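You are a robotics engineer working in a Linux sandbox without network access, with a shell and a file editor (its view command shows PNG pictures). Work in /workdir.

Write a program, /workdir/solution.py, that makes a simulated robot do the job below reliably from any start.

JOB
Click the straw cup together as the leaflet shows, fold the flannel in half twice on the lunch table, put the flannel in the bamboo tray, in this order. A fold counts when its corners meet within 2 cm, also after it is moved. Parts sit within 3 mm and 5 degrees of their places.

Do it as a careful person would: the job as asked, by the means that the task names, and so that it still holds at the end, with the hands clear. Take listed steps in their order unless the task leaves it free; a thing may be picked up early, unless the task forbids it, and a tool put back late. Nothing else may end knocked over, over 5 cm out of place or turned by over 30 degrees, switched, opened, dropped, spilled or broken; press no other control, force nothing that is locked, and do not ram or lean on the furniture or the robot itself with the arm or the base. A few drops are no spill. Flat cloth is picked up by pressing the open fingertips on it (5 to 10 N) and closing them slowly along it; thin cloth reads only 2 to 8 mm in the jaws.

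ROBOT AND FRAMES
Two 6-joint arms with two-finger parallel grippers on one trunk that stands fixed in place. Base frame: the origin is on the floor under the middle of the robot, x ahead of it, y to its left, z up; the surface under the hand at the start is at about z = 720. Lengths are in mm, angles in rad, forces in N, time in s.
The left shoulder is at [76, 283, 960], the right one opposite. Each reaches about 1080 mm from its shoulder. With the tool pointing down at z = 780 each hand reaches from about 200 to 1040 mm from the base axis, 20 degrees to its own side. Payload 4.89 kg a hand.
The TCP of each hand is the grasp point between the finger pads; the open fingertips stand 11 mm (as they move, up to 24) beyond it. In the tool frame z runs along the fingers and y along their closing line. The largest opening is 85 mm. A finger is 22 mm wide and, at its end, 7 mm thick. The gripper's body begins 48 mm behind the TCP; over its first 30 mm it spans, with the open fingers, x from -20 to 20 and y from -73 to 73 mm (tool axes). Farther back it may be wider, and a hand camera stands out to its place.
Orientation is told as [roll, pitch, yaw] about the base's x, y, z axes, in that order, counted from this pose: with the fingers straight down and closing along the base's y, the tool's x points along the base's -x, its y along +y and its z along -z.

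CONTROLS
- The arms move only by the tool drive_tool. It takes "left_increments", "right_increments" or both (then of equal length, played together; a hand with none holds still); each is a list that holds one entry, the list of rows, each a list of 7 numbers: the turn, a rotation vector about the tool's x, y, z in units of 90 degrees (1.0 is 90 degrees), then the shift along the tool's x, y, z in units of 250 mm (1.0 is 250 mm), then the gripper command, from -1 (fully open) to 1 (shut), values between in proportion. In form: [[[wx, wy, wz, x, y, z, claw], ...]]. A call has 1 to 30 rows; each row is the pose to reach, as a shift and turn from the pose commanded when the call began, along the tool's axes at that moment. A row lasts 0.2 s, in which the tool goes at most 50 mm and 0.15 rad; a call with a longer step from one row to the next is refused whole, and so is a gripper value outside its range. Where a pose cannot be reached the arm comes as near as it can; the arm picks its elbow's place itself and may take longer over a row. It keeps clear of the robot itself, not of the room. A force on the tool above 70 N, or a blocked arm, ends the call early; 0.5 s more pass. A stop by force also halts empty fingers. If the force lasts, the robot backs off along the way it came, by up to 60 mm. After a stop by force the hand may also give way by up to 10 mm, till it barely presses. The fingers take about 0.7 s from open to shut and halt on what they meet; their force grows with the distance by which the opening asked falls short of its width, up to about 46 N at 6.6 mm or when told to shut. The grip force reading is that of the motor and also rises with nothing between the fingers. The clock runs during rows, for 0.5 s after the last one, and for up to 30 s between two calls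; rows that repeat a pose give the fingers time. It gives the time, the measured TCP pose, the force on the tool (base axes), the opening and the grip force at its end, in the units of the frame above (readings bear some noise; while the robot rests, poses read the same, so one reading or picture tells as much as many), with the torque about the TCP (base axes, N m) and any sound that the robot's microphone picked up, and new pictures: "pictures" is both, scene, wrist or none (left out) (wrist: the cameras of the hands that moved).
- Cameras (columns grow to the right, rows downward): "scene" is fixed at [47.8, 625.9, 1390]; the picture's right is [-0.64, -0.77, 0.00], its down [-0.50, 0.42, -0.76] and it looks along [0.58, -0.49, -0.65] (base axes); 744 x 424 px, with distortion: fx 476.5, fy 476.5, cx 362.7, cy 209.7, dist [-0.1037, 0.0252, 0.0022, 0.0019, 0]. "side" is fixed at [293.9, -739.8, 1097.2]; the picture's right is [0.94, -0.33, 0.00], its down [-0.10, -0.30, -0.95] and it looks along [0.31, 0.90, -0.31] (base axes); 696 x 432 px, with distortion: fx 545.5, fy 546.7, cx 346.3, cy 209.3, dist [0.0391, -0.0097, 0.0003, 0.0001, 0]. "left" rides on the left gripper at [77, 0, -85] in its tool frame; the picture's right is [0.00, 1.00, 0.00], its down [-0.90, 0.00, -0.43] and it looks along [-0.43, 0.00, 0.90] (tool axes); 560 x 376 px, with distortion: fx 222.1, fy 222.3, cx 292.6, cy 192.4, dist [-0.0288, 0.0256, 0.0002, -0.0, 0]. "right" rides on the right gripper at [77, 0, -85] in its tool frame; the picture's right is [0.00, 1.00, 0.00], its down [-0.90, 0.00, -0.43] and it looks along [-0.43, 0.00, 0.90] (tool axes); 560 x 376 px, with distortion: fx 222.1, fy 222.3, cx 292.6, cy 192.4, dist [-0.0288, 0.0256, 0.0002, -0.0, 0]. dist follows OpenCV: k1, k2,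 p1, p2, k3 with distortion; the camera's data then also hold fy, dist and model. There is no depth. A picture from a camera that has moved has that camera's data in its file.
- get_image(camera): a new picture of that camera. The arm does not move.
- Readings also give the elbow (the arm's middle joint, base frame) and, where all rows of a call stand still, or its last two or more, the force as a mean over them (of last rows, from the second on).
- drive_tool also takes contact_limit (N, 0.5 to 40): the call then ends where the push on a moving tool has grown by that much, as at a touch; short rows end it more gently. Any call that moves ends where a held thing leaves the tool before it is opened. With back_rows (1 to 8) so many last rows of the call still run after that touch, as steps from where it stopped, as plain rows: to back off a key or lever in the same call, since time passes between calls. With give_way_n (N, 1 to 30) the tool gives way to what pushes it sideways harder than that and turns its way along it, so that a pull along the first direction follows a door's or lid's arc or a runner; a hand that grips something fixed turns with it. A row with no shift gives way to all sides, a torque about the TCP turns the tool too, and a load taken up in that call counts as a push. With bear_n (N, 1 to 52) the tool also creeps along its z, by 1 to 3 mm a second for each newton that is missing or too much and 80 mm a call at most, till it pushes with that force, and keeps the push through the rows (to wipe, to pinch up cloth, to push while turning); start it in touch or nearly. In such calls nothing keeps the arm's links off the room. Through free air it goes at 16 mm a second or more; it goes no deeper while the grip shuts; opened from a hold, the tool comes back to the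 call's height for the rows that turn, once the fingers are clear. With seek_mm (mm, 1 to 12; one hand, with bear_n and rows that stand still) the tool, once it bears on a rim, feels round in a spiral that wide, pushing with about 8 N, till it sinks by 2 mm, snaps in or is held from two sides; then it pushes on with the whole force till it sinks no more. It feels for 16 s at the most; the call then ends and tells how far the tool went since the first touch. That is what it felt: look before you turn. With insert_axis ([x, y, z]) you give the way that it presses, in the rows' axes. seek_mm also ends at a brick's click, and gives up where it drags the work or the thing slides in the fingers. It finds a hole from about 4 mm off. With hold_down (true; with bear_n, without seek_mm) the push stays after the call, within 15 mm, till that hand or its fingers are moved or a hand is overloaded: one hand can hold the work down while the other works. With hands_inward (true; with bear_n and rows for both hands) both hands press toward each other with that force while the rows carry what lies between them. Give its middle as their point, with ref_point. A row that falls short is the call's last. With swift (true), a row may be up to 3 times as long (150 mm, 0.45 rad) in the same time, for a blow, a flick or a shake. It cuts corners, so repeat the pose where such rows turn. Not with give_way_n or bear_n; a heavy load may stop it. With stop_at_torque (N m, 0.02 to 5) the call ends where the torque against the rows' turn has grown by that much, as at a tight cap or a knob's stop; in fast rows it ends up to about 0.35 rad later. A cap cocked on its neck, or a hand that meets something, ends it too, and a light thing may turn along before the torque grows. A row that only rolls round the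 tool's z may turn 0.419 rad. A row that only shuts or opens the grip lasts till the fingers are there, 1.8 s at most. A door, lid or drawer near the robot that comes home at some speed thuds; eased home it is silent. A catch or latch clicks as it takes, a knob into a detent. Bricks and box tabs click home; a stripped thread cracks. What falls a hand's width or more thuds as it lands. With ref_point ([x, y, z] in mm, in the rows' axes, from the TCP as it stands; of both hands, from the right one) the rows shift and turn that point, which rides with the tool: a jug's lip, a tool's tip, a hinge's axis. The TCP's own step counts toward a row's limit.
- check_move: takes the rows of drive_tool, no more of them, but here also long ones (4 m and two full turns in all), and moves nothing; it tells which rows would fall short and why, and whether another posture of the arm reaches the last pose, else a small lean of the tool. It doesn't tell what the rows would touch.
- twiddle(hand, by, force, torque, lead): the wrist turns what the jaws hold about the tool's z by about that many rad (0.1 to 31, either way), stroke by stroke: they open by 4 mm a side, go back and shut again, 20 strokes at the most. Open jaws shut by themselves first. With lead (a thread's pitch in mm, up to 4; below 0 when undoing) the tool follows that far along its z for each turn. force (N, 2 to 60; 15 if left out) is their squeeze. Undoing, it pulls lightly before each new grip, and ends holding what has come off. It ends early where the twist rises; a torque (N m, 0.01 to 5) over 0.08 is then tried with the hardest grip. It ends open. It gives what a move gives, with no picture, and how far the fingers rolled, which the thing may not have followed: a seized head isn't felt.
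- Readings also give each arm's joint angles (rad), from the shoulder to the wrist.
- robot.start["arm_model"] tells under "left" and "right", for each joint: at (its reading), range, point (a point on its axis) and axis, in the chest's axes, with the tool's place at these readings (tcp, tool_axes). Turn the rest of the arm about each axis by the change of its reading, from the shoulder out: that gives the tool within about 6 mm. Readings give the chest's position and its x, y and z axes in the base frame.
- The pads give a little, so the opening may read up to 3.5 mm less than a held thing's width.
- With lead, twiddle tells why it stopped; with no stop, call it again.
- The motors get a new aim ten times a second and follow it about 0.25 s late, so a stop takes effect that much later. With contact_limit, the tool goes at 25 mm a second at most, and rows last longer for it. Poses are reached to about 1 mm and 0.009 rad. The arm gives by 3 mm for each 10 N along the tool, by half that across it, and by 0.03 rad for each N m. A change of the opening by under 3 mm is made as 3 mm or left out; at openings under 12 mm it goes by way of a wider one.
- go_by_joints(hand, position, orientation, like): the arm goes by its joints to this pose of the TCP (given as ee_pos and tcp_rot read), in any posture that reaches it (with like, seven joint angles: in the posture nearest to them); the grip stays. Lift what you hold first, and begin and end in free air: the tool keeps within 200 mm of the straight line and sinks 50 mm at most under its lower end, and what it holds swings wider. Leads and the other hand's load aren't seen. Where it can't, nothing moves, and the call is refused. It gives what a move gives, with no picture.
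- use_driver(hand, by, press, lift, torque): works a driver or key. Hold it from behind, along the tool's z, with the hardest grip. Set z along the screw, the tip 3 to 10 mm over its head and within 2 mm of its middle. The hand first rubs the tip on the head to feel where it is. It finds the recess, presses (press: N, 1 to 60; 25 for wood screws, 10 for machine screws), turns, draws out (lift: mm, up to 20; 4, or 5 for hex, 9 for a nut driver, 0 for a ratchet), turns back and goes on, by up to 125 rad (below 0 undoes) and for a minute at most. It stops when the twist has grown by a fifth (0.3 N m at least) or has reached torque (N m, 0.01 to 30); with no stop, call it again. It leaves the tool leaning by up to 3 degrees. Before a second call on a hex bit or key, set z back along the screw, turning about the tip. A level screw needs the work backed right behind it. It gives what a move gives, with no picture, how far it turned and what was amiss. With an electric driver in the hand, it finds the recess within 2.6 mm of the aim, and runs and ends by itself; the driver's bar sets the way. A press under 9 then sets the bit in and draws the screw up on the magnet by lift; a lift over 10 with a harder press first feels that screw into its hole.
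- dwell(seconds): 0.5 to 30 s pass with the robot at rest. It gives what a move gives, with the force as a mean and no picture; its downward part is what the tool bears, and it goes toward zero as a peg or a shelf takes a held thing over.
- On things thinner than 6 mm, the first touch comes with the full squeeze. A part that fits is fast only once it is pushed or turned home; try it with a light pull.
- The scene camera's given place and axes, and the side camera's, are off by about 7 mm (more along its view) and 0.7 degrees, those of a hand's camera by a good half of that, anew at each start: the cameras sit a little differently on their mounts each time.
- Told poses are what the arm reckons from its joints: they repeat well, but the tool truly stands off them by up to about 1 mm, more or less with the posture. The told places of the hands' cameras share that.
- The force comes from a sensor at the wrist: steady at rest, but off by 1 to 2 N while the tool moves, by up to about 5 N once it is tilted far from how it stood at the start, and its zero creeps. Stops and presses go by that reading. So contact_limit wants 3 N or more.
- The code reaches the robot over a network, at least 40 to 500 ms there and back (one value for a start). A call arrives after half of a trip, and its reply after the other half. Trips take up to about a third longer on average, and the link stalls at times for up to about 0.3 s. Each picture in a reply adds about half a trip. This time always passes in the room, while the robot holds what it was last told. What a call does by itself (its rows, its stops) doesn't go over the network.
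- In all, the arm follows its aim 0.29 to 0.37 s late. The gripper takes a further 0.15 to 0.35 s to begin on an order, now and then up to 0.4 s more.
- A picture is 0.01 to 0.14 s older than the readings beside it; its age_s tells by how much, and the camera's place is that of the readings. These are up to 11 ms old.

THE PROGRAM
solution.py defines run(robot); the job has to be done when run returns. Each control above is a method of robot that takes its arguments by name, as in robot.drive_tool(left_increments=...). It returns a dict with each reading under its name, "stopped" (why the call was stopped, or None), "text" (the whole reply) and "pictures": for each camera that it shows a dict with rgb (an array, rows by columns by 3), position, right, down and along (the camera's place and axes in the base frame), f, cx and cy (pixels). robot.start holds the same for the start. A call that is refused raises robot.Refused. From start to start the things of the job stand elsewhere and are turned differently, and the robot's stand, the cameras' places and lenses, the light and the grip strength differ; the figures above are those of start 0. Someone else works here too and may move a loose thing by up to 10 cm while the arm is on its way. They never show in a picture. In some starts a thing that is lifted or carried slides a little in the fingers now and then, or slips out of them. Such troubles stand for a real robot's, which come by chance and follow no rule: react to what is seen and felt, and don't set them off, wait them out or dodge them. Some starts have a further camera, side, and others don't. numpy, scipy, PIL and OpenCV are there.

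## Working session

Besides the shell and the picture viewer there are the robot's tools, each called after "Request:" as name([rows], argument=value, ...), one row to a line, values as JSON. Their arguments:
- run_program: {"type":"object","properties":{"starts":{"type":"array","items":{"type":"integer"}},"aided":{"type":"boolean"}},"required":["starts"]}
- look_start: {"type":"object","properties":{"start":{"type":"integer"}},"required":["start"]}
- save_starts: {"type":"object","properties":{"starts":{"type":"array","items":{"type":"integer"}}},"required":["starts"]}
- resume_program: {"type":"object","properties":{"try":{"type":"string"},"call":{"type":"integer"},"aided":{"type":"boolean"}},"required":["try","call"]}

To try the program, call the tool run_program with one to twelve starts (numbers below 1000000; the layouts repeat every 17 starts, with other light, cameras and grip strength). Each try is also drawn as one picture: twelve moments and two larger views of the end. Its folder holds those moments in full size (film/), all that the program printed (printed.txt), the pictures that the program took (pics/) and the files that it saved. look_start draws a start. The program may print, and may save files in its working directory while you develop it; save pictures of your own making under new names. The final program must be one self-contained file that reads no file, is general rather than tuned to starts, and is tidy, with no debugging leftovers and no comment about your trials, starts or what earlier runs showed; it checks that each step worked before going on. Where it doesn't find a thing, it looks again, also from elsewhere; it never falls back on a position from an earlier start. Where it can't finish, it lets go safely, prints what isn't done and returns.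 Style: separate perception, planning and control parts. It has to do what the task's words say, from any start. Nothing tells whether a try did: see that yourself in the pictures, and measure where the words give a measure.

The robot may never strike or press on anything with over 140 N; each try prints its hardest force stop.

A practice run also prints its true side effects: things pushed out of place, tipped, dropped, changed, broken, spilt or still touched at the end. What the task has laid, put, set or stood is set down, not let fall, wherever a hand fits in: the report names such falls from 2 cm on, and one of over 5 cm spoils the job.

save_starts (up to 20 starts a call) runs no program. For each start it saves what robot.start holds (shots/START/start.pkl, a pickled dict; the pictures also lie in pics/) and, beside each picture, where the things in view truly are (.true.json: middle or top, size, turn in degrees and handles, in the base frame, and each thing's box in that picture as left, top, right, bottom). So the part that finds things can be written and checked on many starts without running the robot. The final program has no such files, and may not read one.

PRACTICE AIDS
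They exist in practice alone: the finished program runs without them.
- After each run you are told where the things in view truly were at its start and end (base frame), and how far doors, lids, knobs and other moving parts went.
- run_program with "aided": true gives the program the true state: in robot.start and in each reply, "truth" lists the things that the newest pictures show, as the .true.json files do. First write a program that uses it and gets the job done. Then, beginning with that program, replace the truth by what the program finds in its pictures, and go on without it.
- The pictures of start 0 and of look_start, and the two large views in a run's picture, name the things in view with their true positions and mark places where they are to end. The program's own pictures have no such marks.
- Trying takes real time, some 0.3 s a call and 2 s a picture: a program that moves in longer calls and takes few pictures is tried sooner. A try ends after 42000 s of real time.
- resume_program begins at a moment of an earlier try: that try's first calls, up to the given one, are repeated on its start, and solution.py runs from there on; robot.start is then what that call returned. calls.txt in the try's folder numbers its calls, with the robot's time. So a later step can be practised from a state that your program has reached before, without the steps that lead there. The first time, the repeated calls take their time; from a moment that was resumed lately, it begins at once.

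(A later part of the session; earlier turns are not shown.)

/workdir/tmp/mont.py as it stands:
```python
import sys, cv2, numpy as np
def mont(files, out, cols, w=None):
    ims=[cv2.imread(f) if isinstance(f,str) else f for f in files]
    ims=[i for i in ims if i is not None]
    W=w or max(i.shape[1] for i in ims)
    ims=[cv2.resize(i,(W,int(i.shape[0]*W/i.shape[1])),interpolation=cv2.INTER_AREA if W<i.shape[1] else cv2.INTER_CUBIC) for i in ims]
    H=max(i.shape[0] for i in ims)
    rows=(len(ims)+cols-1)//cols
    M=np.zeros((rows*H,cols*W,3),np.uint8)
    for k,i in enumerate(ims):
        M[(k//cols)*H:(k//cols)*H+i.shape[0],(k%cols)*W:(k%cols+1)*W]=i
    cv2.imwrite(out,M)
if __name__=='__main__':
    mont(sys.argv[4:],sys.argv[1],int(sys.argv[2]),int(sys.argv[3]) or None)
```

```bash
cd /workdir && cat src/d_table.py tmp/plib.py tmp/t2.py
```

```text
# ---------------------------------------------------------------------------
# Perception: table, board, tray and flannel
# ---------------------------------------------------------------------------

Rectangle = namedtuple('Rectangle', 'centre heading corners')


def seen_from_above(view, image, centre, size, step, angle=0):
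    """The image laid out on the level of centre (rows along angle), where it is valid, and the places."""
    rows, columns = (np.arange(-s / 2, s / 2 + step / 2, step) for s in size)
    places = centre + rows[:, None, None] * towards(angle) + columns[None, :, None] * towards(angle + 90)
    pixels = view.project(places).astype(np.float32)
    laid_out = cv2.remap(image.astype(np.float32), pixels, None, cv2.INTER_LINEAR)
    valid = cv2.remap(view.clear.astype(np.float32), pixels, None, cv2.INTER_LINEAR) > .99
    return laid_out, valid, places


def find_table_edge(view):
    """x of the table's near edge, where the dark floor meets the light top; or None."""
    light, valid, places = seen_from_above(view, view.value, at((400, view.eye[1]), 0), (500, 500), 1)
    rows = np.flatnonzero(valid.mean(1) > .5)
    profile = np.array([np.median(light[r][valid[r]]) for r in rows])
    if len(rows) < 60:
        return None
    rise = np.convolve(profile, np.r_[np.ones(8), -np.ones(8)] / 8, 'valid')
    return float(places[rows[np.argmax(rise) + 8], 0, 0]) if rise.max() > .15 else None


def find_rectangle(views, sides, near, spread):
    """The rectangle with these sides whose edges show best within spread of a place; or None."""
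    step, best, best_score = 2.5, None, .42
    half = np.round(np.array(sides) / 2 / step).astype(int)
    size = [2 * spread + 1.2 * max(sides)] * 2
    for angle in np.arange(0, 90 if sides[0] == sides[1] else 180, 2.5):
        strength, seen = np.zeros(2, object), 0
        for view in views:
            tone, valid, places = seen_from_above(view, np.log(view.rgb.mean(2) + .05), near, size, step, angle)
            valid = cv2.erode(valid.astype(np.float32), np.ones((5, 5)))
            slopes = [np.abs(cv2.Sobel(tone, cv2.CV_32F, k, 1 - k)) / 8 for k in (0, 1)]
            for k in (0, 1):
                strength[k] = strength[k] + np.clip((slopes[k] - slopes[1 - k]) / .05, 0, 1) * valid
            seen = seen + valid
        scores = []
        for k in (0, 1):
            box = (int(1.7 * half[1 - k]) | 1, 3)[::1 - 2 * k]
            line = cv2.blur(strength[k], box) / np.maximum(cv2.blur(seen, box), .35)
            scores += [np.roll(line, s * half[k], k) for s in (1, -1)]
        score = np.sqrt(np.clip(scores, 0, 1)).mean(0) ** 2 * (np.linalg.norm(places - near, axis=-1) < spread)
        if score.max() > best_score:
            centre = places.reshape(-1, 3)[np.argmax(score)]
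            corners = [centre + a * sides[0] / 2 * towards(angle) + b * sides[1] / 2 * towards(angle + 90)
                       for a, b in ((1, 1), (-1, 1), (-1, -1), (1, -1))]
            best, best_score = Rectangle(centre, float(angle), np.array(corners)), score.max()
    return best


class Patch:
    """The flannel's outline as seen from above."""

    def __init__(self, border, whole):
        self.border, self.whole = border, whole
        flat = border[:, :2].astype(np.float32)
        moments = cv2.moments(flat)
        self.area = moments['m00']
        self.centre = np.array([moments['m10'] / self.area, moments['m01'] / self.area, 0])
        self.heading = wrap(cv2.minAreaRect(flat)[2], 90)

    def corners(self):
        """Near left, near right, far right and far left corner, from lines through its four sides."""
        tips = [self.border[np.argmax(self.border @ towards(self.heading + a))] for a in (135, -135, -45, 45)]
        lines = []
        for a, b in zip(tips, np.roll(tips, -1, 0)):
            length, way = distance(a, b), unit(b - a)
            along, off = (self.border - a) @ way, (self.border - a) @ np.cross(Z, way)
            on_side = (along > .08 * length) & (along < .92 * length) & (np.abs(off) < 35)
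            if on_side.sum() < 10:
                return np.array(tips)
            dx, dy, x, y = cv2.fitLine(self.border[on_side, :2].astype(np.float32), cv2.DIST_L1, 0, .01, .01).ravel()
            lines.append((dy, -dx, dx * y - dy * x))
        crossings = np.cross(np.roll(lines, 1, 0), lines)
        return crossings / (crossings[:, 2:] + 1e-12) * [1, 1, 0]

    def sides(self):
        """Lengths of the near, right, far and left side."""
        corners = self.corners()
        return np.linalg.norm(np.roll(corners, -1, 0) - corners, axis=1)

    def raggedness(self):
        """How far the outline strays from its four straight sides."""
        corners = self.corners()
        polygon = corners[:, :2].astype(np.float32)
        strays = [abs(cv2.pointPolygonTest(polygon, (float(x), float(y)), True)) for x, y, _ in self.border[::4]]
        return max(max(strays), max(np.linalg.norm(self.border - c, axis=1).min() for c in corners))

    def tips(self, arm_length=32):
        """Pointed places of the outline, best corners first: (place, inward direction, fault)."""
        count = len(self.border)
        k = int(arm_length * count / np.linalg.norm(np.diff(self.border, axis=0), axis=1).sum())
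        before, after = np.roll(self.border, k, 0) - self.border, np.roll(self.border, -k, 0) - self.border
        inward = unit(unit(before) + unit(after))
        opening = np.degrees(np.arccos((unit(before) * unit(after)).sum(1).clip(-1, 1)))
        polygon, found = self.border[:, :2].astype(np.float32), []
        for i in np.argsort(opening):
            probe = self.border[i] + 8 * inward[i]
            if opening[i] > 140:
                break
            if (cv2.pointPolygonTest(polygon, (float(probe[0]), float(probe[1])), False) > 0
                    and all(distance(self.border[i], t[0]) > 45 for t in found)):
                chord = min(np.linalg.norm(before[i]), np.linalg.norm(after[i]))
                found.append((self.border[i], inward[i], abs(opening[i] - 88) + 4 * (arm_length - chord)))
        return sorted(found, key=lambda t: t[2])


def find_flannel(view, table_edge, level=3.0):
    """The largest patch in the flannel's colour on the table; or None."""
    smooth = cv2.GaussianBlur(view.rgb, (0, 0), .7)
    yellow = (1 - smooth[..., 2] / np.maximum(smooth[..., 1], .02)) * ((view.hue > 15) & (view.hue < 52))
    laid_out, valid, places = seen_from_above(view, yellow * (view.value > .25),
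                                              at((table_edge + 225, view.eye[1]), level), (490, 1100), 1)
    core = cv2.erode(((laid_out > .44) & valid).astype(np.uint8), np.ones((15, 15))) > 0
    if core.sum() < 2500:
        return None
    threshold = (np.median(laid_out[core]) + np.median(laid_out[valid & (laid_out < .4) & (laid_out > .05)])) / 2
    mask = cv2.morphologyEx(((laid_out > threshold) & valid).astype(np.uint8), cv2.MORPH_OPEN,
                            cv2.getStructuringElement(cv2.MORPH_ELLIPSE, (7, 7)))
    borders = cv2.findContours(mask, cv2.RETR_EXTERNAL, cv2.CHAIN_APPROX_NONE)[0]
    columns, rows = max(borders, key=cv2.contourArea)[:, 0].T
    at_limit = cv2.erode(valid.astype(np.uint8), np.ones((7, 7)))[rows, columns] == 0
    return Patch(places[rows, columns] * [1, 1, 0], whole=at_limit.sum() < 10)


import sys,json,time,glob,os,re
sys.path.insert(0,'/workdir/tmp'); sys.path.insert(0,'/workdir')
src=''.join(open(f).read() for f in sorted(glob.glob('/workdir/src/[a-y]_*.py')))
open('/workdir/tmp/lib.py','w').write(src)
from lib import *
from mont import mont
np.set_printoptions(precision=2,suppress=True,linewidth=200)
CAM_AT=np.array([77,0,-85.]); CAM_AX=np.array([[0,1,0],[-.9034,0,-.4288],[-.4288,0,.9034]]).T
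def loadview(path,cam,gap=85,table=720):
    d=json.load(open(path.replace('.png','.json'))); d['rgb']=cv2.imread(path)[:,:,::-1]
    A=np.array([d['right'],d['down'],d['along']]).T; u,_,v=np.linalg.svd(A@CAM_AX.T); R=u@v
    return View(d,cam,table,np.array(d['position'])-table*Z-R@CAM_AT,R,gap)
def bgr(view): return np.ascontiguousarray((view.rgb[...,::-1]*200).clip(0,255).astype(np.uint8))
def crop(view,body,size=300,edges=True,lowest=0):
    q=view.project(body.surface()); m=(q.min(0)+q.max(0))/2; h=(q.max(0)-q.min(0)).max()/2+10; S=size/2/h
    M=np.array([[S,0,size/2-S*m[0]],[0,S,size/2-S*m[1]]]); im=cv2.warpAffine(bgr(view),M,(size,size),flags=cv2.INTER_CUBIC)
    L=outline(body,view,lowest)
    for u,o in zip(L.pixels@M[:,:2].T+M[:,2],L.outer): cv2.circle(im,tuple(int(v*16) for v in u),14,(0,0,255) if o else (255,0,255),-1,cv2.LINE_AA,4)
    if edges:
        for u in find_edges(body,view,1.2,lowest)[1]@M[:,:2].T+M[:,2]: cv2.circle(im,tuple(int(v*16) for v in u),10,(0,255,0),-1,cv2.LINE_AA,4)
    return im
ALL=(HOLDER,)+PARTS
TN=dict(holder='holder',liner='liner',band='band',lid='lid',straw='blue',mouthpiece='mouth',cover='green')
from plib import *
def T(path,n):
    T=json.load(open(path.replace('.png','.true.json'))); T=T if isinstance(T,list) else T.get('things',T)
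    return next((t for t in T if n in t['name']),None)
for s in range(17):
    L,R=f'shots/{s}/pics/000_left.png',f'shots/{s}/pics/000_right.png'
    vl,vr=loadview(L,Camera()),loadview(R,Camera()); tb=T(L,'lunch') or T(R,'lunch'); e=tb['top'][0]-380
    out=f"{s} edge {[None if x is None else round(x-e) for x in (find_table_edge(vl),find_table_edge(vr))]}"
    t0=time.time()
    for v,p,n,sides,near in((vl,L,'bamboo',(204,204),at((e+210,tb['top'][1]+330),TRAY_RIM)),(vr,R,'board',(165,230),at((e+210,tb['top'][1]-300),8))):
        t=T(p,n); r=find_rectangle([v],sides,near,180)
        out+=f" {n} "+(str(((r.centre[:2]-t['centre'][:2]).round().tolist(),round(wrap(r.heading-t['yaw'],90)))) if r and t else str((bool(r),bool(t))))
    print(out,round(time.time()-t0,1))
```

```bash
cd /workdir && cat tmp/explib.py tmp/exp7.py | head -330
```

```text
import numpy as np, cv2, time
from scipy.spatial.transform import Rotation as Rot
import builtins
def print(*a,**k):
    with open('log.txt','a') as f: builtins.print(*a,file=f)
R0=np.diag([-1.,1,-1])
def rpy(r,p,y): return Rot.from_euler('xyz',[r,p,y]).as_matrix()@R0
def yawR(d,pitch=0,roll=0): return rpy(np.radians(roll),np.radians(pitch),np.radians(d))
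def tip(g): return 24-57.15*(1-np.sqrt(1-(-0.103+g/114.3)**2))
STD=('time_s','ee_pos','tcp_rot','contact_force','mean force','ft_torque','finger_gap','grip_force','joint angles','elbow','joints allow','chest','stops so far','stopped')
def extra(r): return ' | '.join(l for l in r['text'].split('\n') if not any(k in l.split(':')[0] for k in STD))
class Arm:
    def __init__(s,robot,hand):
        s.robot=robot;s.hand=hand;s.r=robot.start;s.sync();s.gap=robot.start[hand+'_finger_gap'] if robot.start[hand+'_grip_force']<15 else 0
    @property
    def m(s): return np.array(s.r[s.hand+'_ee_pos'])
    @property
    def F(s): return np.array(s.r[s.hand+'_contact_force'])
    def sync(s,force=False):
        s.p=s.m;s.R=rpy(*s.r[s.hand+'_tcp_rot'])
        if force: s.p=s.p-s.R@(np.array([.15,.15,.3])*(s.R.T@s.F))
    def count(s,p,R,step):
        return max(1,int(np.ceil(max(np.linalg.norm(p-s.p)/step,Rot.from_matrix(s.R.T@R).magnitude()/0.14))))
    def row(s,p,R,gap):
        return list(Rot.from_matrix(s.R.T@R).as_rotvec()/(np.pi/2))+list(s.R.T@(p-s.p)/250)+[float(np.clip(1-2*gap/85,-1,1))]
    def after(s,r,p,R,gap,tag,t,kw):
        s.r=r;s.p=p;s.R=R;s.gap=gap;h=s.hand
        print(tag,h[0],p.round(1).tolist(),'>',r[h+'_ee_pos'],r[h+'_tcp_rot'],'F',r[h+'_contact_force'],'g',r[h+'_finger_gap'],r[h+'_grip_force'],(r['stopped'] or '')[11:70],r['time_s'],round(time.time()-t),extra(r),flush=True)
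        if r['stopped'] or h+' hand out of reach' in r['text']: s.sync()
        elif 'bear_n' in kw: s.sync(True)
        elif np.linalg.norm(s.F)<2.5 and np.linalg.norm(s.m-s.p)>1.6: s.sync()
    def go(s,p=None,R=None,gap=None,**kw): return move([(s,[(p,R,gap)])],**kw)
    def path(s,ways,**kw): return move([(s,ways)],**kw)
    def z(s,z,**kw): return s.go([s.p[0],s.p[1],z],**kw)
    def fine(s,p,**kw):
        p=np.array(p,float); s.go(p,**kw)
        e=p-s.m
        if np.linalg.norm(e[:2])>0.5: s.go(s.p+e,tag='  corr')
        return s.r
def move(jobs,step=45,hold=0,n=None,tag='',ramp=False,**kw):
    cur=[(a.p,a.R,a.gap) for a,_ in jobs]; poses=[[] for _ in jobs]
    for k in range(len(jobs[0][1])):
        nxt=[]
        for (a,w),c in zip(jobs,cur):
            p,R,g=(list(w[k])+[None,None])[:3]
            nxt.append((c[0] if p is None else np.array(p,float),c[1] if R is None else R,c[2] if g is None else g))
        N=n or max(max(1,int(np.ceil(max(np.linalg.norm(b[0]-c[0])/step,Rot.from_matrix(c[1].T@b[1]).magnitude()/0.14)))) for b,c in zip(nxt,cur))
        for P,b,c in zip(poses,nxt,cur):
            w=Rot.from_matrix(c[1].T@b[1]).as_rotvec()
            P+=[(c[0]+(b[0]-c[0])*i/N,c[1]@Rot.from_rotvec(w*i/N).as_matrix(),c[2]+(b[2]-c[2])*i/N if ramp else b[2]) for i in range(1,N+1)]
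        cur=nxt
    for P in poses: P+=[P[-1]]*hold
    for i in range(0,len(poses[0]),30):
        t=time.time(); k=dict(kw)
        if i+30<len(poses[0]): k.pop('pictures',None)
        r=jobs[0][0].robot.drive_tool(**{a.hand+'_increments':[[a.row(*q) for q in P[i:i+30]]] for (a,_),P in zip(jobs,poses)},**k)
        for (a,_),P in zip(jobs,poses): a.after(r,*P[i:i+30][-1],tag,t,kw)
        if r['stopped']: break
    return r
def truth(r,name):
    for t in r.get('truth',[]):
        if name in t['name']: return t
def tp(r,*names):
    for n in names:
        t=truth(r,n)
        if t: print('   TRUE',n,t['centre'],*( (t['own_corners'],t['lies_open'],t['top_z']) if n=='flannel' else (t['yaw'],t['tilt'],t['foot_top_z'])))

def unit(v): v=np.array(v,float); return v/np.linalg.norm(v)
def yaw_for(n,near=0):
    y=np.degrees(np.arctan2(-n[0],n[1]))
    return near+(y-near+90)%180-90

def corners(r): return np.array(truth(r,'flannel')['own_corners'])[:,:2]
def pinch(jobs,op=60,din=70,force=9,rows=4,shift=0.,lift=790,top=727,roll=0):
    """jobs: (arm, corner xy, inward dir, yaw or R)"""
    J=[]
    for a,c,n,y in jobs:
        n=np.r_[unit(n),0]; R=yawR(y) if np.isscalar(y) else y
        R=Rot.from_rotvec(np.cross([0,0,-1],n)*np.radians(roll)).as_matrix()@R
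        J.append((a,np.r_[c,0]+n*(din-op/2),n,R))
    def tcp(c,R,g,z): return c+[0,0,z]-R[:,2]*tip(g)
    move([(a,[([*a.p[:2],max(a.p[2],810)],None,op),(c+[0,0,830],R),(tcp(c,R,op,top+10),)]) for a,c,n,R in J],pictures='wrist',tag='above')
    for a,c,n,R in J: a.go(tcp(c,R,op,716),step=4,contact_limit=3.5,tag='touch')
    z=[(a.m+R[:,2]*tip(op))[2]-0.3*force for a,c,n,R in J]
    gs=list(np.linspace(op,14,rows+1))[1:]+[0]
    r=move([(a,[(tcp(c,R,op,z0+.5),None,op),(tcp(c,R,op,z0),None,op)]+[(tcp(c+n*shift*(op-max(g,6))/2,R,g,z0+0.05*i),None,g) for i,g in enumerate(gs)]) for (a,c,n,R),z0 in zip(J,z)],hold=1,tag='close')
    r=move([(a,[([*a.p[:2],lift],)]) for a,c,n,R in J],step=15,pictures='wrist',tag='lift'); tp(r,'flannel')
    print('PINCH',op,din,force,rows,shift,roll,[r[j[0].hand+'_finger_gap'] for j in J],np.round(z,1))
    return [r[j[0].hand+'_finger_gap']>1.5 for j in J],r
def release(arms,ends,op=30):
    r=move([(A,[(None,None,op),(A.p+[0,0,1],),(A.p+[0,0,2],),(A.p+[0,0,3],),(A.p+[0,0,50],),([*e,930],yawR(0,15),85)]) for A,e in zip(arms,ends)],pictures='both',tag='release'); tp(r,'flannel')
    return r

def e3(v): return np.array([v[0],v[1],0.])
def tilt(R,d,deg):
    """lean the hand toward d (fingertips point back)"""
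    return Rot.from_rotvec(np.cross([0,0,1],e3(d))*np.radians(deg)).as_matrix()@R
def rel(r,tag,e,g,ref=0):
    C=corners(r); D=C-C[ref]
    print(tag,'e',(D@e).round().tolist(),'g',(D@g).round().tolist(),'max',round(max(np.linalg.norm(a-b) for a in C for b in C)),truth(r,'flannel')['top_z'],truth(r,'flannel')['lies_open'],round(time.time()-T0))
def prelude(robot,L,R,O):
    r=robot.start; cx,cy=O
    h=truth(r,'holder'); hy=(h['yaw']+90)%180-90; c=h['centre'][:2]
    for i in range(7):
        r=R.path([([*R.p[:2],max(R.p[2],860)],None,85),([*c,860],yawR(hy),85),([*c,815],)],pictures='wrist'); h=truth(r,'holder')
        if np.linalg.norm(np.array(h['centre'][:2])-c)<2:
            r=R.z(770,pictures='wrist'); h=truth(r,'holder')
            if np.linalg.norm(np.array(h['centre'][:2])-c)<3: break
        print('MOVED',i,c,h['centre'],R.p); hy=(h['yaw']+90)%180-90; c=h['centre'][:2]
    R.go(gap=0); s=90 if hy>0 else -90
    R.path([([*c,793],),([cx-300,cy-140,793],yawR(s)),([cx-305,cy-520,793],),([cx-305,cy-520,770.5],)],step=35); R.go(gap=85)
    R.path([([cx-305,cy-520,900],),([cx-200,cy-330,930],yawR(0))])
    m=np.array(truth(robot.start,'flannel')['centre'][:2]); goal=O+[-225,-60]
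    L.path([([*m,830],yawR(70),85),([*m,790],)]); L.z(730,step=4,contact_limit=4,tag='touch'); z=L.m[2]-1.5
    L.z(z); L.go([*goal,z],yawR(25),step=20,tag='slide'); r=release([L],[goal+[60,0]],85)
    L.go([cx-200,cy+250,900],yawR(0))
    f=truth(r,'flannel'); m=np.array(f['centre'][:2])
    for A,j,near in((R,2,60),(L,3,-40)):
        for i in range(3):
            n=m-corners(r)[j]; ok,r=pinch([(A,corners(r)[j],n,yaw_for(n,near))],lift=765)
            if ok[0]: break
        else: return
    ym=cy-45; xm=cx-250
    r=move([(L,[([*L.p[:2],880],),([xm,ym+112,1070],yawR(-70))]),(R,[([*R.p[:2],880],),([xm,ym-112,1070],yawR(70))])],step=35,tag='up'); tp(r,'flannel')
    return move([(L,[([xm,ym+150,1070],)]),(R,[([xm,ym-150,1070],)])],step=3,contact_limit=3,pictures='both',tag='stretch')
def lay(L,R,O):
    cx,cy=O; yl,yr=L.p[1]-3,R.p[1]+3
    W=[(-425,1050,90,0),(-425,930,90,0),(-330,900,80,0),(-200,820,65,0),(-110,785,50,0),(-50,778,45,0),(-62,754,45,8)]
    r=move([(A,[([cx+u,y+s*d,z],yawR(s*a)) for u,z,a,d in W]) for A,y,s in((L,yl,-1),(R,yr,1))],step=28,tag='lay'); tp(r,'flannel')
    r=release([L,R],[O+[-150,85],O+[-150,-175]])
    C=corners(r); print('SIDES',np.linalg.norm(C-np.roll(C,1,0),axis=1).round(),truth(r,'flannel')['top_z'],round(time.time()-T0))
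    return r
def order(C):
    near=sorted(np.argsort(C[:,0])[:2],key=lambda k:-C[k,1]); far=sorted(np.argsort(C[:,0])[2:],key=lambda k:-C[k,1]); return near,far
def fold1(r,L,R,O,mode,pre=0):
    C=corners(r); m=C.mean(0); near,far=order(C)
    if mode=='A':
        jobs=[(A,C[j],m-C[j],yaw_for(m-C[j],0)) for A,j in zip((L,R),far)]
        ok,r=pinch(jobs)
        if not all(ok): return
        C2=corners(r); f=unit(C2[near].mean(0)-C2[far].mean(0)); e=unit(C2[near[0]]-C2[near[1]]); mid=C2[near].mean(0)-f*55+e*pre
        half=np.linalg.norm(L.p-R.p)/2-1.5; ways=[]
        for (A,c,n,y),sg in zip(jobs,(1,-1)):
            a=A.p[:2]; b=mid+sg*e*half
            ways.append((A,[([*(a+(b-a)*(1-np.cos(np.pi*s))/2),758+max(32*(1-s),90*np.sin(np.pi*s))],yawR(y-sg*90*s)) for s in np.linspace(0,1,9)[1:]]))
        r=move(ways,step=25,pictures='wrist',tag='fold'); tp(r,'flannel')
    else:
        f=unit(C[near].mean(0)-C[far].mean(0)); e=unit(C[near[0]]-C[near[1]])
        jobs=[(A,(C[a]+C[b])/2-sg*e*40-f*35,f,yaw_for(f,-90*sg)) for A,a,b,sg in zip((L,R),near,far,(1,-1))]
        ok,r=pinch(jobs,op=70,din=70)
        if not all(ok): return
        W=[(0,900),(-50,890),(-50,865),(0,825),(70,790),(120,765)]
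        r=move([(A,[([*(A.p[:2]-f*d),z],) for d,z in W]) for A in(L,R)],step=25,pictures='wrist',tag='fold'); tp(r,'flannel')
    r=release([L,R],[O+[-220,85],O+[-220,-175]])
    C=corners(r); print('FOLD1',mode,pre,[(round(float((C[a]-C[b])@f)),round(float((C[a]-C[b])@e))) for a,b in zip(far,near)],truth(r,'flannel')['top_z'],round(time.time()-T0))
    return r
def draglay(L,end,d,y,th,zend,tag):
    """hang, then lay the packet down trailing behind the hand"""
    R0_=yawR(y)
    W=[(-190,905,0),(-185,870,.3),(-140,835,.6),(-70,zend+25,.9),(-20,zend+3,1),(0,zend,1)]
    ways=[]
    for s,z,k in W:
        Rk=tilt(R0_,d,th*k); ways.append((np.r_[end+d*s,z-24]-Rk[:,2]*24,Rk))
    r=L.path(ways,step=25,pictures='both',tag=tag); tp(r,'flannel')
    op=45
    r=L.path([(None,None,op),(L.p+[0,0,1],),(L.p+[0,0,2],),(L.p+[0,0,3],),(L.p-L.R[:,2]*50+[0,0,10],),(np.r_[L.p[:2]-d*40,930],yawR(y,0),85)],pictures='both',tag='release'); tp(r,'flannel')
    return r
def fold2(r,L,R,O,th,goff=73,delta=0):
    C=corners(r); ids=sorted(range(4),key=lambda k:-C[k,1]); cl=C[ids[:2]].mean(0); cr=C[ids[2:]].mean(0); e=unit(cl-cr); g=np.array([e[1],-e[0]])
    R.go([O[0]-200,O[1]-400,960],yawR(0)); y=yaw_for(e,0)
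    a=(cl+cr)/2+g*goff-e*delta
    ok,r=pinch([(L,a-e*40,e,y)],op=80,din=80,force=10,top=738)
    if not ok[0]: return
    r=L.z(905,step=25,pictures='both'); tp(r,'flannel')
    r=draglay(L,a+e*40,e,y,th,768 if th<20 else 790,'fold2')
    rel(r,f'FOLD2 th {th} goff {goff} delta {delta}',e,g)
    return r,a+e*40,e
def carry(robot,r,L,e,din,th,roll=0):
    g=np.array([e[1],-e[0]]); C=corners(r); m=np.array(truth(r,'flannel')['centre'][:2])
    T=truth(r,'bamboo') or truth(L.go(L.p+[0,150,30],pictures='both'),'bamboo'); tc=np.array(T['centre'][:2])
    y=yaw_for(e,0); spine=m+e*68
    ok,r=pinch([(L,spine,-e,y)],op=84,din=din,force=10,top=755,roll=roll)
    r=L.z(905,step=25,pictures='both'); tp(r,'flannel')
    ds=[np.array([np.cos(t),np.sin(t)]) for t in np.radians(T['yaw']+90*np.arange(4))]; d=max(ds,key=lambda d:d@e)
    r=draglay(L,tc+d*(55 if th<20 else 75),d,yaw_for(d,0),th,775 if th<20 else 800,'tray')
    rel(r,f'TRAY din {din} th {th}',d,np.array([d[1],-d[0]])); print('   at',(np.array(truth(r,'flannel')['centre'][:2])-tc).round(),truth(r,'bamboo')['centre'],tc)
T0=time.time()
```

```bash
cd /workdir && cat tmp/exp14.py; echo ------; cat tmp/exp13.py | head -120; echo -----; grep -n "def grab" -A30 tmp/exp9.py; grep -n "def fpose" -A12 tmp/exp11.py
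```

```text
def prelude(robot,L,R,O):
    r=robot.start; cx,cy=O
    for i in range(7):
        h=truth(r,'holder'); hy=(h['yaw']+90)%180-90; c=h['centre'][:2]
        r=R.path([([*R.p[:2],max(R.p[2],860)],None,85),([*c,860],yawR(hy),85),([*c,764],)],pictures='wrist'); h=truth(r,'holder')
        if np.linalg.norm(np.array(h['centre'][:2])-c)>3: continue
        R.go(gap=63,hold=2,tag='soft'); r=R.go(gap=56,hold=2,pictures='wrist',tag='soft'); s=90 if hy>0 else -90
        r=R.path([([*c,787],),([cx-300,cy-140,787],yawR(s)),([cx-305,cy-520,787],),([cx-305,cy-520,764.5],)],step=35); tp(r,'holder'); R.go(gap=85)
        r=R.z(900,pictures='both')
        if truth(r,'holder')['centre'][1]<cy-450: break
    R.go([cx-200,cy-330,930],yawR(0))
    m=np.array(truth(robot.start,'flannel')['centre'][:2]); goal=O+[-225,-60]
    L.path([([*m,830],yawR(70),85),([*m,790],)]); L.z(730,step=4,contact_limit=4,tag='touch'); z=L.m[2]-1.5
    L.z(z); L.go([*goal,z],yawR(25),step=20,tag='slide'); r=release([L],[goal+[60,0]],85)
    L.go([cx-200,cy+250,900],yawR(0))
    f=truth(r,'flannel'); m=np.array(f['centre'][:2])
    for A,j,near in((R,2,60),(L,3,-40)):
        for i in range(3):
            n=m-corners(r)[j]; ok,r=pinch([(A,corners(r)[j],n,yaw_for(n,near))],lift=765)
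            if ok[0]: break
        else: return
    ym=cy-45; xm=cx-250
    r=move([(L,[([*L.p[:2],880],),([xm,ym+112,1070],yawR(-70))]),(R,[([*R.p[:2],880],),([xm,ym-112,1070],yawR(70))])],step=35,tag='up'); tp(r,'flannel')
    return move([(L,[([xm,ym+150,1070],)]),(R,[([xm,ym-150,1070],)])],step=3,contact_limit=3,tag='stretch')
def fold1H(r,L,R,O,edge,al,th,inset=36,op=76):
    C=corners(r); near,far=order(C)
    e=unit(C[near[0]]-C[near[1]]); g=np.array([e[1],-e[0]])
    J=[(A,C[a]+unit(C[b]-C[a])*144-sg*e*inset,yawR(yaw_for(g,-90*sg))) for A,a,b,sg in zip((L,R),near,far,(1,-1))]
    r,zt=grab(J,op,727,force=10,rows=6,lag=1,pics='none')
    print('TRY1',((corners(r)-C)@g).round(),[r[h+'_finger_gap'] for h in('left','right')],np.round(zt,1))
    arms=[L,R]; end=O+[-195,-45]; d=np.array([1.,0]); mid=np.mean([A.p[:2] for A in arms],0); turn=-ang(g)
    off={A:rot2(A.p[:2]-mid,turn) for A in arms}; Rs={A:Rot.from_euler('z',turn,degrees=True).as_matrix()@A.R for A in arms}
    if edge: W=[(-205,880,al),(-205,800,al),(-165,790,al),(-110,785,min(al,60)),(-25,753,th),(0,750,th)]
    else: W=[(-150,880,al),(-148,835,al),(-115,808,al),(-70,785,min(al,60)),(-20,753,th),(0,750,th)]
    def way(A,s,z,k):
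        Rk=tilt(Rs[A],d,k); return (np.r_[end+off[A]+d*s,z]-Rk[:,2]*24,Rk)
    r=move([(A,[(np.r_[A.p[:2],890],),way(A,*W[0])]) for A in arms],step=25,tag='hang',hold=3,pictures='scene'); tp(r,'flannel')
    r=move([(A,[way(A,*w) for w in W[1:3]]) for A in arms],step=15,tag='land'); tp(r,'flannel')
    r=move([(A,[way(A,*w) for w in W[3:]]) for A in arms],step=20,tag='fold1'); tp(r,'flannel')
    move([(A,[(None,None,36),(A.p+[0,0,1],),(A.p+[0,0,2],),(A.p+[0,0,3],),(A.p-A.R[:,2]*30+[0,0,5],),(A.p-A.R[:,2]*30+[0,0,60],Rs[A])]) for A in arms],tag='release')
    r=move([(A,[([*(O+p),930],yawR(0,15),85)]) for A,p in((L,[-200,-30]),(R,[-200,-400]))],pictures='both'); tp(r,'flannel')
    C=corners(r); e=np.array([0,1.]); print('FOLD1',edge,al,th,[(round(float((C[a]-C[b])@-d)),round(float((C[a]-C[b])@e))) for a,b in zip(near,far)],truth(r,'flannel')['top_z'],truth(r,'flannel')['lies_open'],round(time.time()-T0))
    return r
def corner_scoop(r,L,e,back,din=65,phi=30,op=84,H=35):
    g=np.array([-e[1],e[0]]); C=corners(r); m=np.array(truth(r,'flannel')['centre'][:2])
    n=unit(e+g); Q=C.mean(0)-n*din
    y=yaw_for(n,0); R0_=yawR(y); s=np.sign(R0_[:2,1]@n)
    def pose(k,zi):
        a=min(phi,np.degrees(np.arcsin(min(1,(zi-719.5)/(k+7))))); Rk=tilt(R0_,n,a); return fpose([*Q,zi],Rk,-s,k),Rk
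    p,Rk=pose(op,738); L.path([(p+[0,0,80],Rk,op),(p+[0,0,20],)],tag='above',pictures='wrist')
    L.go(p-[0,0,8],step=4,contact_limit=4,tag='touch'); zi=(L.m-Rk[:,1]*s*op/2+Rk[:,2]*tip(op))[2]-1.5
    gs=[74,64,54,46,38,32,26,20,14,0,0]; gz=[op]+gs[:8]+[16,16]
    L.path([(*pose(k,zi),q) for q,k in zip(gs,gz)],hold=1,tag='close')
    Rg=tilt(L.R,n,-back); tl=phi-back
    r=L.path([(L.p+[0,0,10],),(fpose([*Q,zi+25],Rg,-s,16),Rg)],step=10,tag='lift',pictures='wrist'); tp(r,'flannel'); print('SCOOP',round(zi,1),r['left_finger_gap'],np.array(truth(r,'flannel')['own_corners'])[[2,1,0,3],2])
    T=truth(r,'bamboo') or truth(L.robot.start,'bamboo'); tc=np.array(T['centre'][:2])
    ds=[np.array([np.cos(t),np.sin(t)]) for t in np.radians(T['yaw']+90*np.arange(4))]; d=max(ds,key=lambda d:d@unit(tc-m))
    turn=ang(d)-ang(e); p0=Q; p1=tc+rot2(Q-m,turn); D=np.linalg.norm(p1-p0); ways=[]
    for t in np.linspace(0,1,11)[1:]:
        P=(1-t)**3*p0+3*(1-t)**2*t*(p0+e*D/3)+3*(1-t)*t*t*(p1-d*D/2.5)+t**3*p1
        v=(1-t)**2*e*D/3+2*(1-t)*t*(p1-d*D/2.5-p0-e*D/3)+t*t*d*D/2.5
        Rk=Rot.from_euler('z',ang(v)-ang(e),degrees=True).as_matrix()@Rg; ways.append((fpose([*P,zi+(H if t<.85 else 25)],Rk,-s,16),Rk))
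    E=np.r_[p1,zi+9]; n2=rot2(n,turn)
    r=L.path(ways+[(fpose(E,Rk,-s,16),)],step=22,pictures='wrist',tag='drag'); tp(r,'flannel')
    gs=[14,28,42,56,70,70,70]; gz=[16,16,28,42,56,70,70]; ways=[]
    for i,(q,k) in enumerate(zip(gs,gz)):
        Rj=tilt(Rk,n2,-np.clip(tl,0,7.*i)); ways.append((fpose(E+[0,0,.05*i],Rj,-s,k),Rj,q))
    r=L.path(ways+[(fpose(E+[0,0,50],Rj,-s,70),Rj),([*(E[:2]-d*30),900],yawR(0,15),85)],step=20,pictures='both',tag='release'); tp(r,'flannel')
    stack(r,f'TRAY back {back} H {H}',d)
    print('   at',((np.array(truth(r,'flannel')['centre'][:2])-tc)@np.array([d,[-d[1],d[0]]]).T).round(),np.array(truth(r,'bamboo')['centre'][:2])-tc,np.array(truth(r,'flannel')['own_corners'])[[2,1,0,3],2])
    return r
------
def fold1G(r,L,R,O,th,inset=36,op=76,drag=180):
    C=corners(r); near,far=order(C)
    e=unit(C[near[0]]-C[near[1]]); g=np.array([e[1],-e[0]])
    J=[(A,C[a]+unit(C[b]-C[a])*144-sg*e*inset,yawR(yaw_for(g,-90*sg))) for A,a,b,sg in zip((L,R),near,far,(1,-1))]
    r,zt=grab(J,op,727,force=10,rows=6,lag=1,pics='none')
    print('TRY1',((corners(r)-C)@g).round(),[r[h+'_finger_gap'] for h in('left','right')],np.round(zt,1))
    arms=[L,R]; end=O+[-200,-35]; d=np.array([1.,0]); mid=np.mean([A.p[:2] for A in arms],0); turn=-ang(g)
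    off={A:rot2(A.p[:2]-mid,turn) for A in arms}; Rs={A:Rot.from_euler('z',turn,degrees=True).as_matrix()@A.R for A in arms}
    zend=750 if th<50 else 757
    W=[(-drag,865,0),(-drag+5,842,0),(-drag+60,814,.2),(-drag+110,785,.6),(-25,zend+3,1),(0,zend,1)]
    def way(A,s,z,k):
        Rk=tilt(Rs[A],d,th*k); return (np.r_[end+off[A]+d*s,z]-Rk[:,2]*24,Rk)
    r=move([(A,[(np.r_[A.p[:2],860],)]+[way(A,*w) for w in W]) for A in arms],step=25,pictures='both',tag='fold1'); tp(r,'flannel')
    move([(A,[(None,None,36),(A.p+[0,0,1],),(A.p+[0,0,2],),(A.p+[0,0,3],),(A.p-A.R[:,2]*30+[0,0,5],),(A.p-A.R[:,2]*30+[0,0,60],Rs[A])]) for A in arms],tag='release')
    r=move([(A,[([*(O+p),930],yawR(0,15),85)]) for A,p in((L,[-200,-30]),(R,[-200,-400]))],pictures='both'); tp(r,'flannel')
    C=corners(r); e=np.array([0,1.]); print('FOLD1',th,inset,[(round(float((C[a]-C[b])@-d)),round(float((C[a]-C[b])@e))) for a,b in zip(near,far)],truth(r,'flannel')['top_z'],truth(r,'flannel')['lies_open'],round(time.time()-T0))
    return r
def valley2(r,A,O,op=60,sin=48,goff=45,roll=7,th=60,h=10,over=0,H=65,force=11):
    C=corners(r); e=-unit(C[3]+C[0]-C[2]-C[1]); g=np.array([e[1],-e[0]]); y=yaw_for(e,0)
    edge=(C[1]+C[2])/2-g*goff; far=(C[0]+C[3])/2-g*goff; Q=edge-e*sin
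    R0_=yawR(y); s=-np.sign(R0_[:2,1]@e); Rp=tilt(R0_,e,roll)
    A.path([(fpose([*Q,830],Rp,s,op),Rp,op),(fpose([*Q,745],Rp,s,op),)],tag='above',pictures='wrist')
    A.go(fpose([*Q,714],Rp,s,op),step=4,contact_limit=3.5,tag='touch')
    zt=(A.m+Rp[:,1]*s*op/2+Rp[:,2]*tip(op))[2]; z=zt-.3*force
    gs=list(np.linspace(op,14,7))[1:]+[0,0]; gz=[op]+gs[:5]+[10,10]
    A.path([(fpose([*Q,z+.5],Rp,s,op),),(fpose([*Q,z],Rp,s,op),)]+[(fpose([*Q,z+.05*i],Rp,s,k),None,q) for i,(q,k) in enumerate(zip(gs,gz))],hold=1,tag='close')
    r=A.go(fpose([*Q,750],Rp,s,10),step=15,pictures='wrist',tag='lift'); tp(r,'flannel'); print('TRY2',((corners(r)-C)@e).round(),((corners(r)-C)@g).round(),r[A.hand+'_finger_gap'],round(zt,1))
    E=far+e*(sin-over); ways=[]
    for t in np.linspace(0,1,9)[1:]:
        Rk=tilt(R0_,-e,-roll+(th+roll)*min(1,t*1.3)); z=750+(732+h-750)*t+(H-12)*np.sin(np.pi*t)
        ways.append((fpose([*(Q+(E-Q)*(1-np.cos(np.pi*t))/2),z],Rk,s,10),Rk))
    r=A.path(ways,step=20,pictures='wrist',tag='fold2'); tp(r,'flannel')
    T=np.r_[E,732+h]; gs=[14,30,45,60,75,75,75]; gz=[10,14,30,45,60,75,75]
    r=A.path([(fpose(T+[0,0,.05*i],Rk,s,k),None,q) for i,(q,k) in enumerate(zip(gs,gz))],pictures='wrist',tag='open'); tp(r,'flannel')
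    r=A.path([(fpose(T-e3(e)*(sin*.6)+[0,0,10],Rk,s,75),),(fpose(T-e3(e)*(sin+25)+[0,0,30],Rk,s,75),),(fpose(T-e3(e)*(sin+25)+[0,0,100],Rk,s,75),),([*(far+e*70-g*60),900],yawR(0,15),85)],step=20,pictures='both',tag='release'); tp(r,'flannel')
    stack(r,f'FOLD2 th {th} h {h} goff {goff}',-e)
    return r,-e
def stack(r,tag,d):
    """top to bottom, d = outwards at the open end, g = outwards at the open side"""
    C=corners(r)[[1,0,3,2]] if False else corners(r)[[2,1,0,3]]; D=C-C[3]; g=np.array([-d[1],d[0]])
    print(tag,'d',(D@d).round().tolist(),'g',(D@g).round().tolist(),'max',round(max(np.linalg.norm(a-b) for a in C for b in C)),truth(r,'flannel')['top_z'],truth(r,'flannel')['lies_open'],round(time.time()-T0))
def edge_scoop(r,L,e,din,phi,goff,diag=False,op=84,tray=True):
    g=np.array([-e[1],e[0]]); C=corners(r); m=np.array(truth(r,'flannel')['centre'][:2])
    n=unit(e+g) if diag else e; Q=C.mean(0)-n*din-(0 if diag else g*goff)
    y=yaw_for(n,0); R0_=yawR(y); s=np.sign(R0_[:2,1]@n)
    def pose(k,zi):
        a=min(phi,np.degrees(np.arcsin(min(1,(zi-719.5)/(k+7))))); Rk=tilt(R0_,n,a); return fpose([*Q,zi],Rk,-s,k),Rk
    p,Rk=pose(op,738); L.path([(p+[0,0,80],Rk,op),(p+[0,0,20],)],tag='above',pictures='wrist')
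    L.go(p-[0,0,8],step=4,contact_limit=4,tag='touch'); zi=(L.m-Rk[:,1]*s*op/2+Rk[:,2]*tip(op))[2]-1.5
    gs=[74,64,54,46,38,32,26,20,14,0,0]; gz=[op]+gs[:8]+[16,16]
    L.path([(*pose(k,zi),q) for q,k in zip(gs,gz)],hold=1,tag='close')
    r=L.go(L.p+[0,0,25],step=10,tag='lift',pictures='wrist'); tp(r,'flannel'); print('SCOOP',round(zi,1),r['left_finger_gap'],np.array(truth(r,'flannel')['own_corners'])[[2,1,0,3],2])
    Rr=R0_.T@L.R; Rg=L.R; tl=np.degrees(np.arccos(-Rg[2,2]))
    if tray:
        T=truth(r,'bamboo') or truth(L.robot.start,'bamboo'); tc=np.array(T['centre'][:2])
        ds=[np.array([np.cos(t),np.sin(t)]) for t in np.radians(T['yaw']+90*np.arange(4))]; d=max(ds,key=lambda d:d@unit(tc-Q))
        turn=ang(d)-ang(e); p0=Q; p1=tc+rot2(Q-m,turn); D=np.linalg.norm(p1-p0); ways=[]
        for t in np.linspace(0,1,11)[1:]:
            P=(1-t)**3*p0+3*(1-t)**2*t*(p0+e*D/3)+3*(1-t)*t*t*(p1-d*D/2.5)+t**3*p1
            v=(1-t)**2*e*D/3+2*(1-t)*t*(p1-d*D/2.5-p0-e*D/3)+t*t*d*D/2.5
            Rk=Rot.from_euler('z',ang(v)-ang(e),degrees=True).as_matrix()@Rg; ways.append((fpose([*P,zi+(35 if t<.85 else 25)],Rk,-s,16),Rk))
        E=np.r_[p1,zi+9]; n2=rot2(n,turn)
    else:
        d=e; n2=n; Rk=Rg; E=np.r_[Q+e*40,zi+4]; ways=[(fpose(E+[0,0,25],Rk,-s,16),Rk)]
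    r=L.path(ways+[(fpose(E,Rk,-s,16),)],step=22,pictures='wrist',tag='drag'); tp(r,'flannel')
    gs=[14,28,42,56,70,70,70]; gz=[16,16,28,42,56,70,70]; ways=[]
    for i,(q,k) in enumerate(zip(gs,gz)):
        Rj=tilt(Rk,n2,-min(tl,7.*i)); ways.append((fpose(E+[0,0,.05*i],Rj,-s,k),Rj,q))
    Rj=tilt(Rk,n2,-tl)
    r=L.path(ways+[(fpose(E+[0,0,50],Rj,-s,70),Rj),([*(E[:2]-d*30),900],yawR(0,15),85)],step=20,pictures='both',tag='release'); tp(r,'flannel')
    stack(r,f'{"TRAY " if tray else "TABLE"} din {din} phi {phi} goff {goff} diag {diag}',d)
    if tray: print('   at',((np.array(truth(r,'flannel')['centre'][:2])-tc)@np.array([d,[-d[1],d[0]]]).T).round(),np.array(truth(r,'bamboo')['centre'][:2])-tc)
    return r
-----
3:def grab(J,op,top,force=15,rows=8,lag=1,bear=0,lift=775,high=True,pics='wrist'):
4-    """J: (arm, middle xy, R)"""
5-    move([(a,([([*a.p[:2],max(a.p[2],810)],None,op),([*c,830],R)] if high else [([*a.p[:2],max(a.p[2],top+30)],R,op)])+[(tcp(c,R,op,top+6),)]) for a,c,R in J],tag='above',**({'pictures':pics} if high else {}))
6-    for a,c,R in J: a.go(tcp(c,R,op,714),step=4,contact_limit=3.5,tag='touch')
7-    zt=[(a.m+R[:,2]*tip(op))[2] for a,c,R in J]
8-    gs=list(np.linspace(op,14,rows+1))[1:]+[0,0]
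9-    if bear:
10-        r=move([(a,[(None,None,op)]*3+[(None,None,g) for g in gs]) for a,c,R in J],hold=1,tag='close',bear_n=bear)
11-    else:
12-        gz=np.interp(np.arange(len(gs))-lag,np.arange(-1,len(gs)),[op]+gs)
13-        r=move([(a,[(tcp(c,R,op,z0-.3*force+.5),None,op),(tcp(c,R,op,z0-.3*force),None,op)]+[(tcp(c,R,h,z0-.3*force+0.05*i),None,g) for i,(g,h) in enumerate(zip(gs,gz))]) for (a,c,R),z0 in zip(J,zt)],hold=1,tag='close')
14-    r=move([(a,[([*c,lift],)]) for a,c,R in J],step=15,pictures=pics,tag='lift'); tp(r,'flannel')
15-    return r,zt
16-def ungrab(J,op,zt):
17-    gs=[14,14]+list(np.linspace(14,op,7))[1:]+[op]; gz=[6,10]+gs[1:-1]
18-    r=move([(a,[(tcp(c,R,6,z0+4),None,0),(tcp(c,R,6,z0),None,0)]+[(tcp(c,R,h,z0-2.5+.05*i),None,g) for i,(g,h) in enumerate(zip(gs,gz))]+[(tcp(c,R,op,z0-2),),(tcp(c,R,op,z0-1.5),),(tcp(c,R,op,z0+25),)]) for (a,c,R),z0 in zip(J,zt)],step=15,tag='ungrab'); tp(r,'flannel')
19-    return r
20-def drape(arms,end,d,th,zend,tag,op=36):
21-    """hang, then lay down trailing behind the hands, whose middle ends at end"""
22-    mid=np.mean([A.p[:2] for A in arms],0); W=[(-175,900,0),(-168,870,0),(-120,838,.15),(-60,zend+25,.6),(-20,zend+6,.95),(0,zend,1)]
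23-    def way(A,s,z,k,R0_):
24-        Rk=tilt(R0_,d,th*k); return (np.r_[end+off[A]+d*s,z-24]-Rk[:,2]*24,Rk)
25-    off={A:A.p[:2]-mid for A in arms}; Rs={A:A.R for A in arms}
26-    r=move([(A,[way(A,*W[0],Rs[A])]) for A in arms],step=25,pictures='both',tag='hang'); tp(r,'flannel'); print('HANG',np.array(truth(r,'flannel')['own_corners'])[:,2])
27-    r=move([(A,[way(A,*w,Rs[A]) for w in W[1:]]) for A in arms],step=25,pictures='both',tag=tag); tp(r,'flannel')
28-    return move([(A,[(None,None,op),(A.p+[0,0,1],),(A.p+[0,0,2],),(A.p+[0,0,3],),(A.p-A.R[:,2]*45+[0,0,5],),(A.p-A.R[:,2]*45+[0,0,70],Rs[A])]) for A in arms],tag='release')
29-def fold1C(r,L,R,O,trials,th,inset=36,op=76):
30-    for i,v in enumerate(trials):
31-        C=corners(r); near,far=order(C)
32-        f=unit(C[near].mean(0)-C[far].mean(0)); e=unit(C[near[0]]-C[near[1]]); g=np.array([e[1],-e[0]])
33-        J=[(A,C[a]+unit(C[b]-C[a])*(np.linalg.norm(C[b]-C[a])+292)/4-sg*e*inset,yawR(yaw_for(g,-90*sg))) for A,a,b,sg in zip((L,R),near,far,(1,-1))]
1:def fpose(Q,R,s,g):
2-    """TCP that puts the inner tip edge of the finger on side s (sign along tool y) at Q"""
3-    return np.array(Q,float)-R[:,1]*s*g/2-R[:,2]*tip(g)
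4-def fold1E(r,L,R,O,th,inset=36,op=76):
5-    C=corners(r); near,far=order(C)
6-    e=unit(C[near[0]]-C[near[1]]); g=np.array([e[1],-e[0]])
7-    J=[(A,(C[a]+C[b])/2+g*2-sg*e*inset,yawR(yaw_for(g,-90*sg))) for A,a,b,sg in zip((L,R),near,far,(1,-1))]
8-    r,zt=grab(J,op,727,force=10,rows=6,lag=1,pics='none')
9-    print('TRY1',((corners(r)-C)@g).round(),[r[h+'_finger_gap'] for h in('left','right')],np.round(zt,1))
10-    drape2([L,R],O+[-295,-45],-g,0,th,752,'fold1',drag=140)
11-    r=move([(A,[([*(O+p),930],yawR(0,15),85)]) for A,p in((L,[-170,135]),(R,[-200,-175]))],pictures='both'); tp(r,'flannel')
12-    C=corners(r); print('FOLD1',th,inset,[(round(float((C[a]-C[b])@g)),round(float((C[a]-C[b])@e))) for a,b in zip(far,near)],truth(r,'flannel')['top_z'],truth(r,'flannel')['lies_open'],round(time.time()-T0))
13-    return r
```

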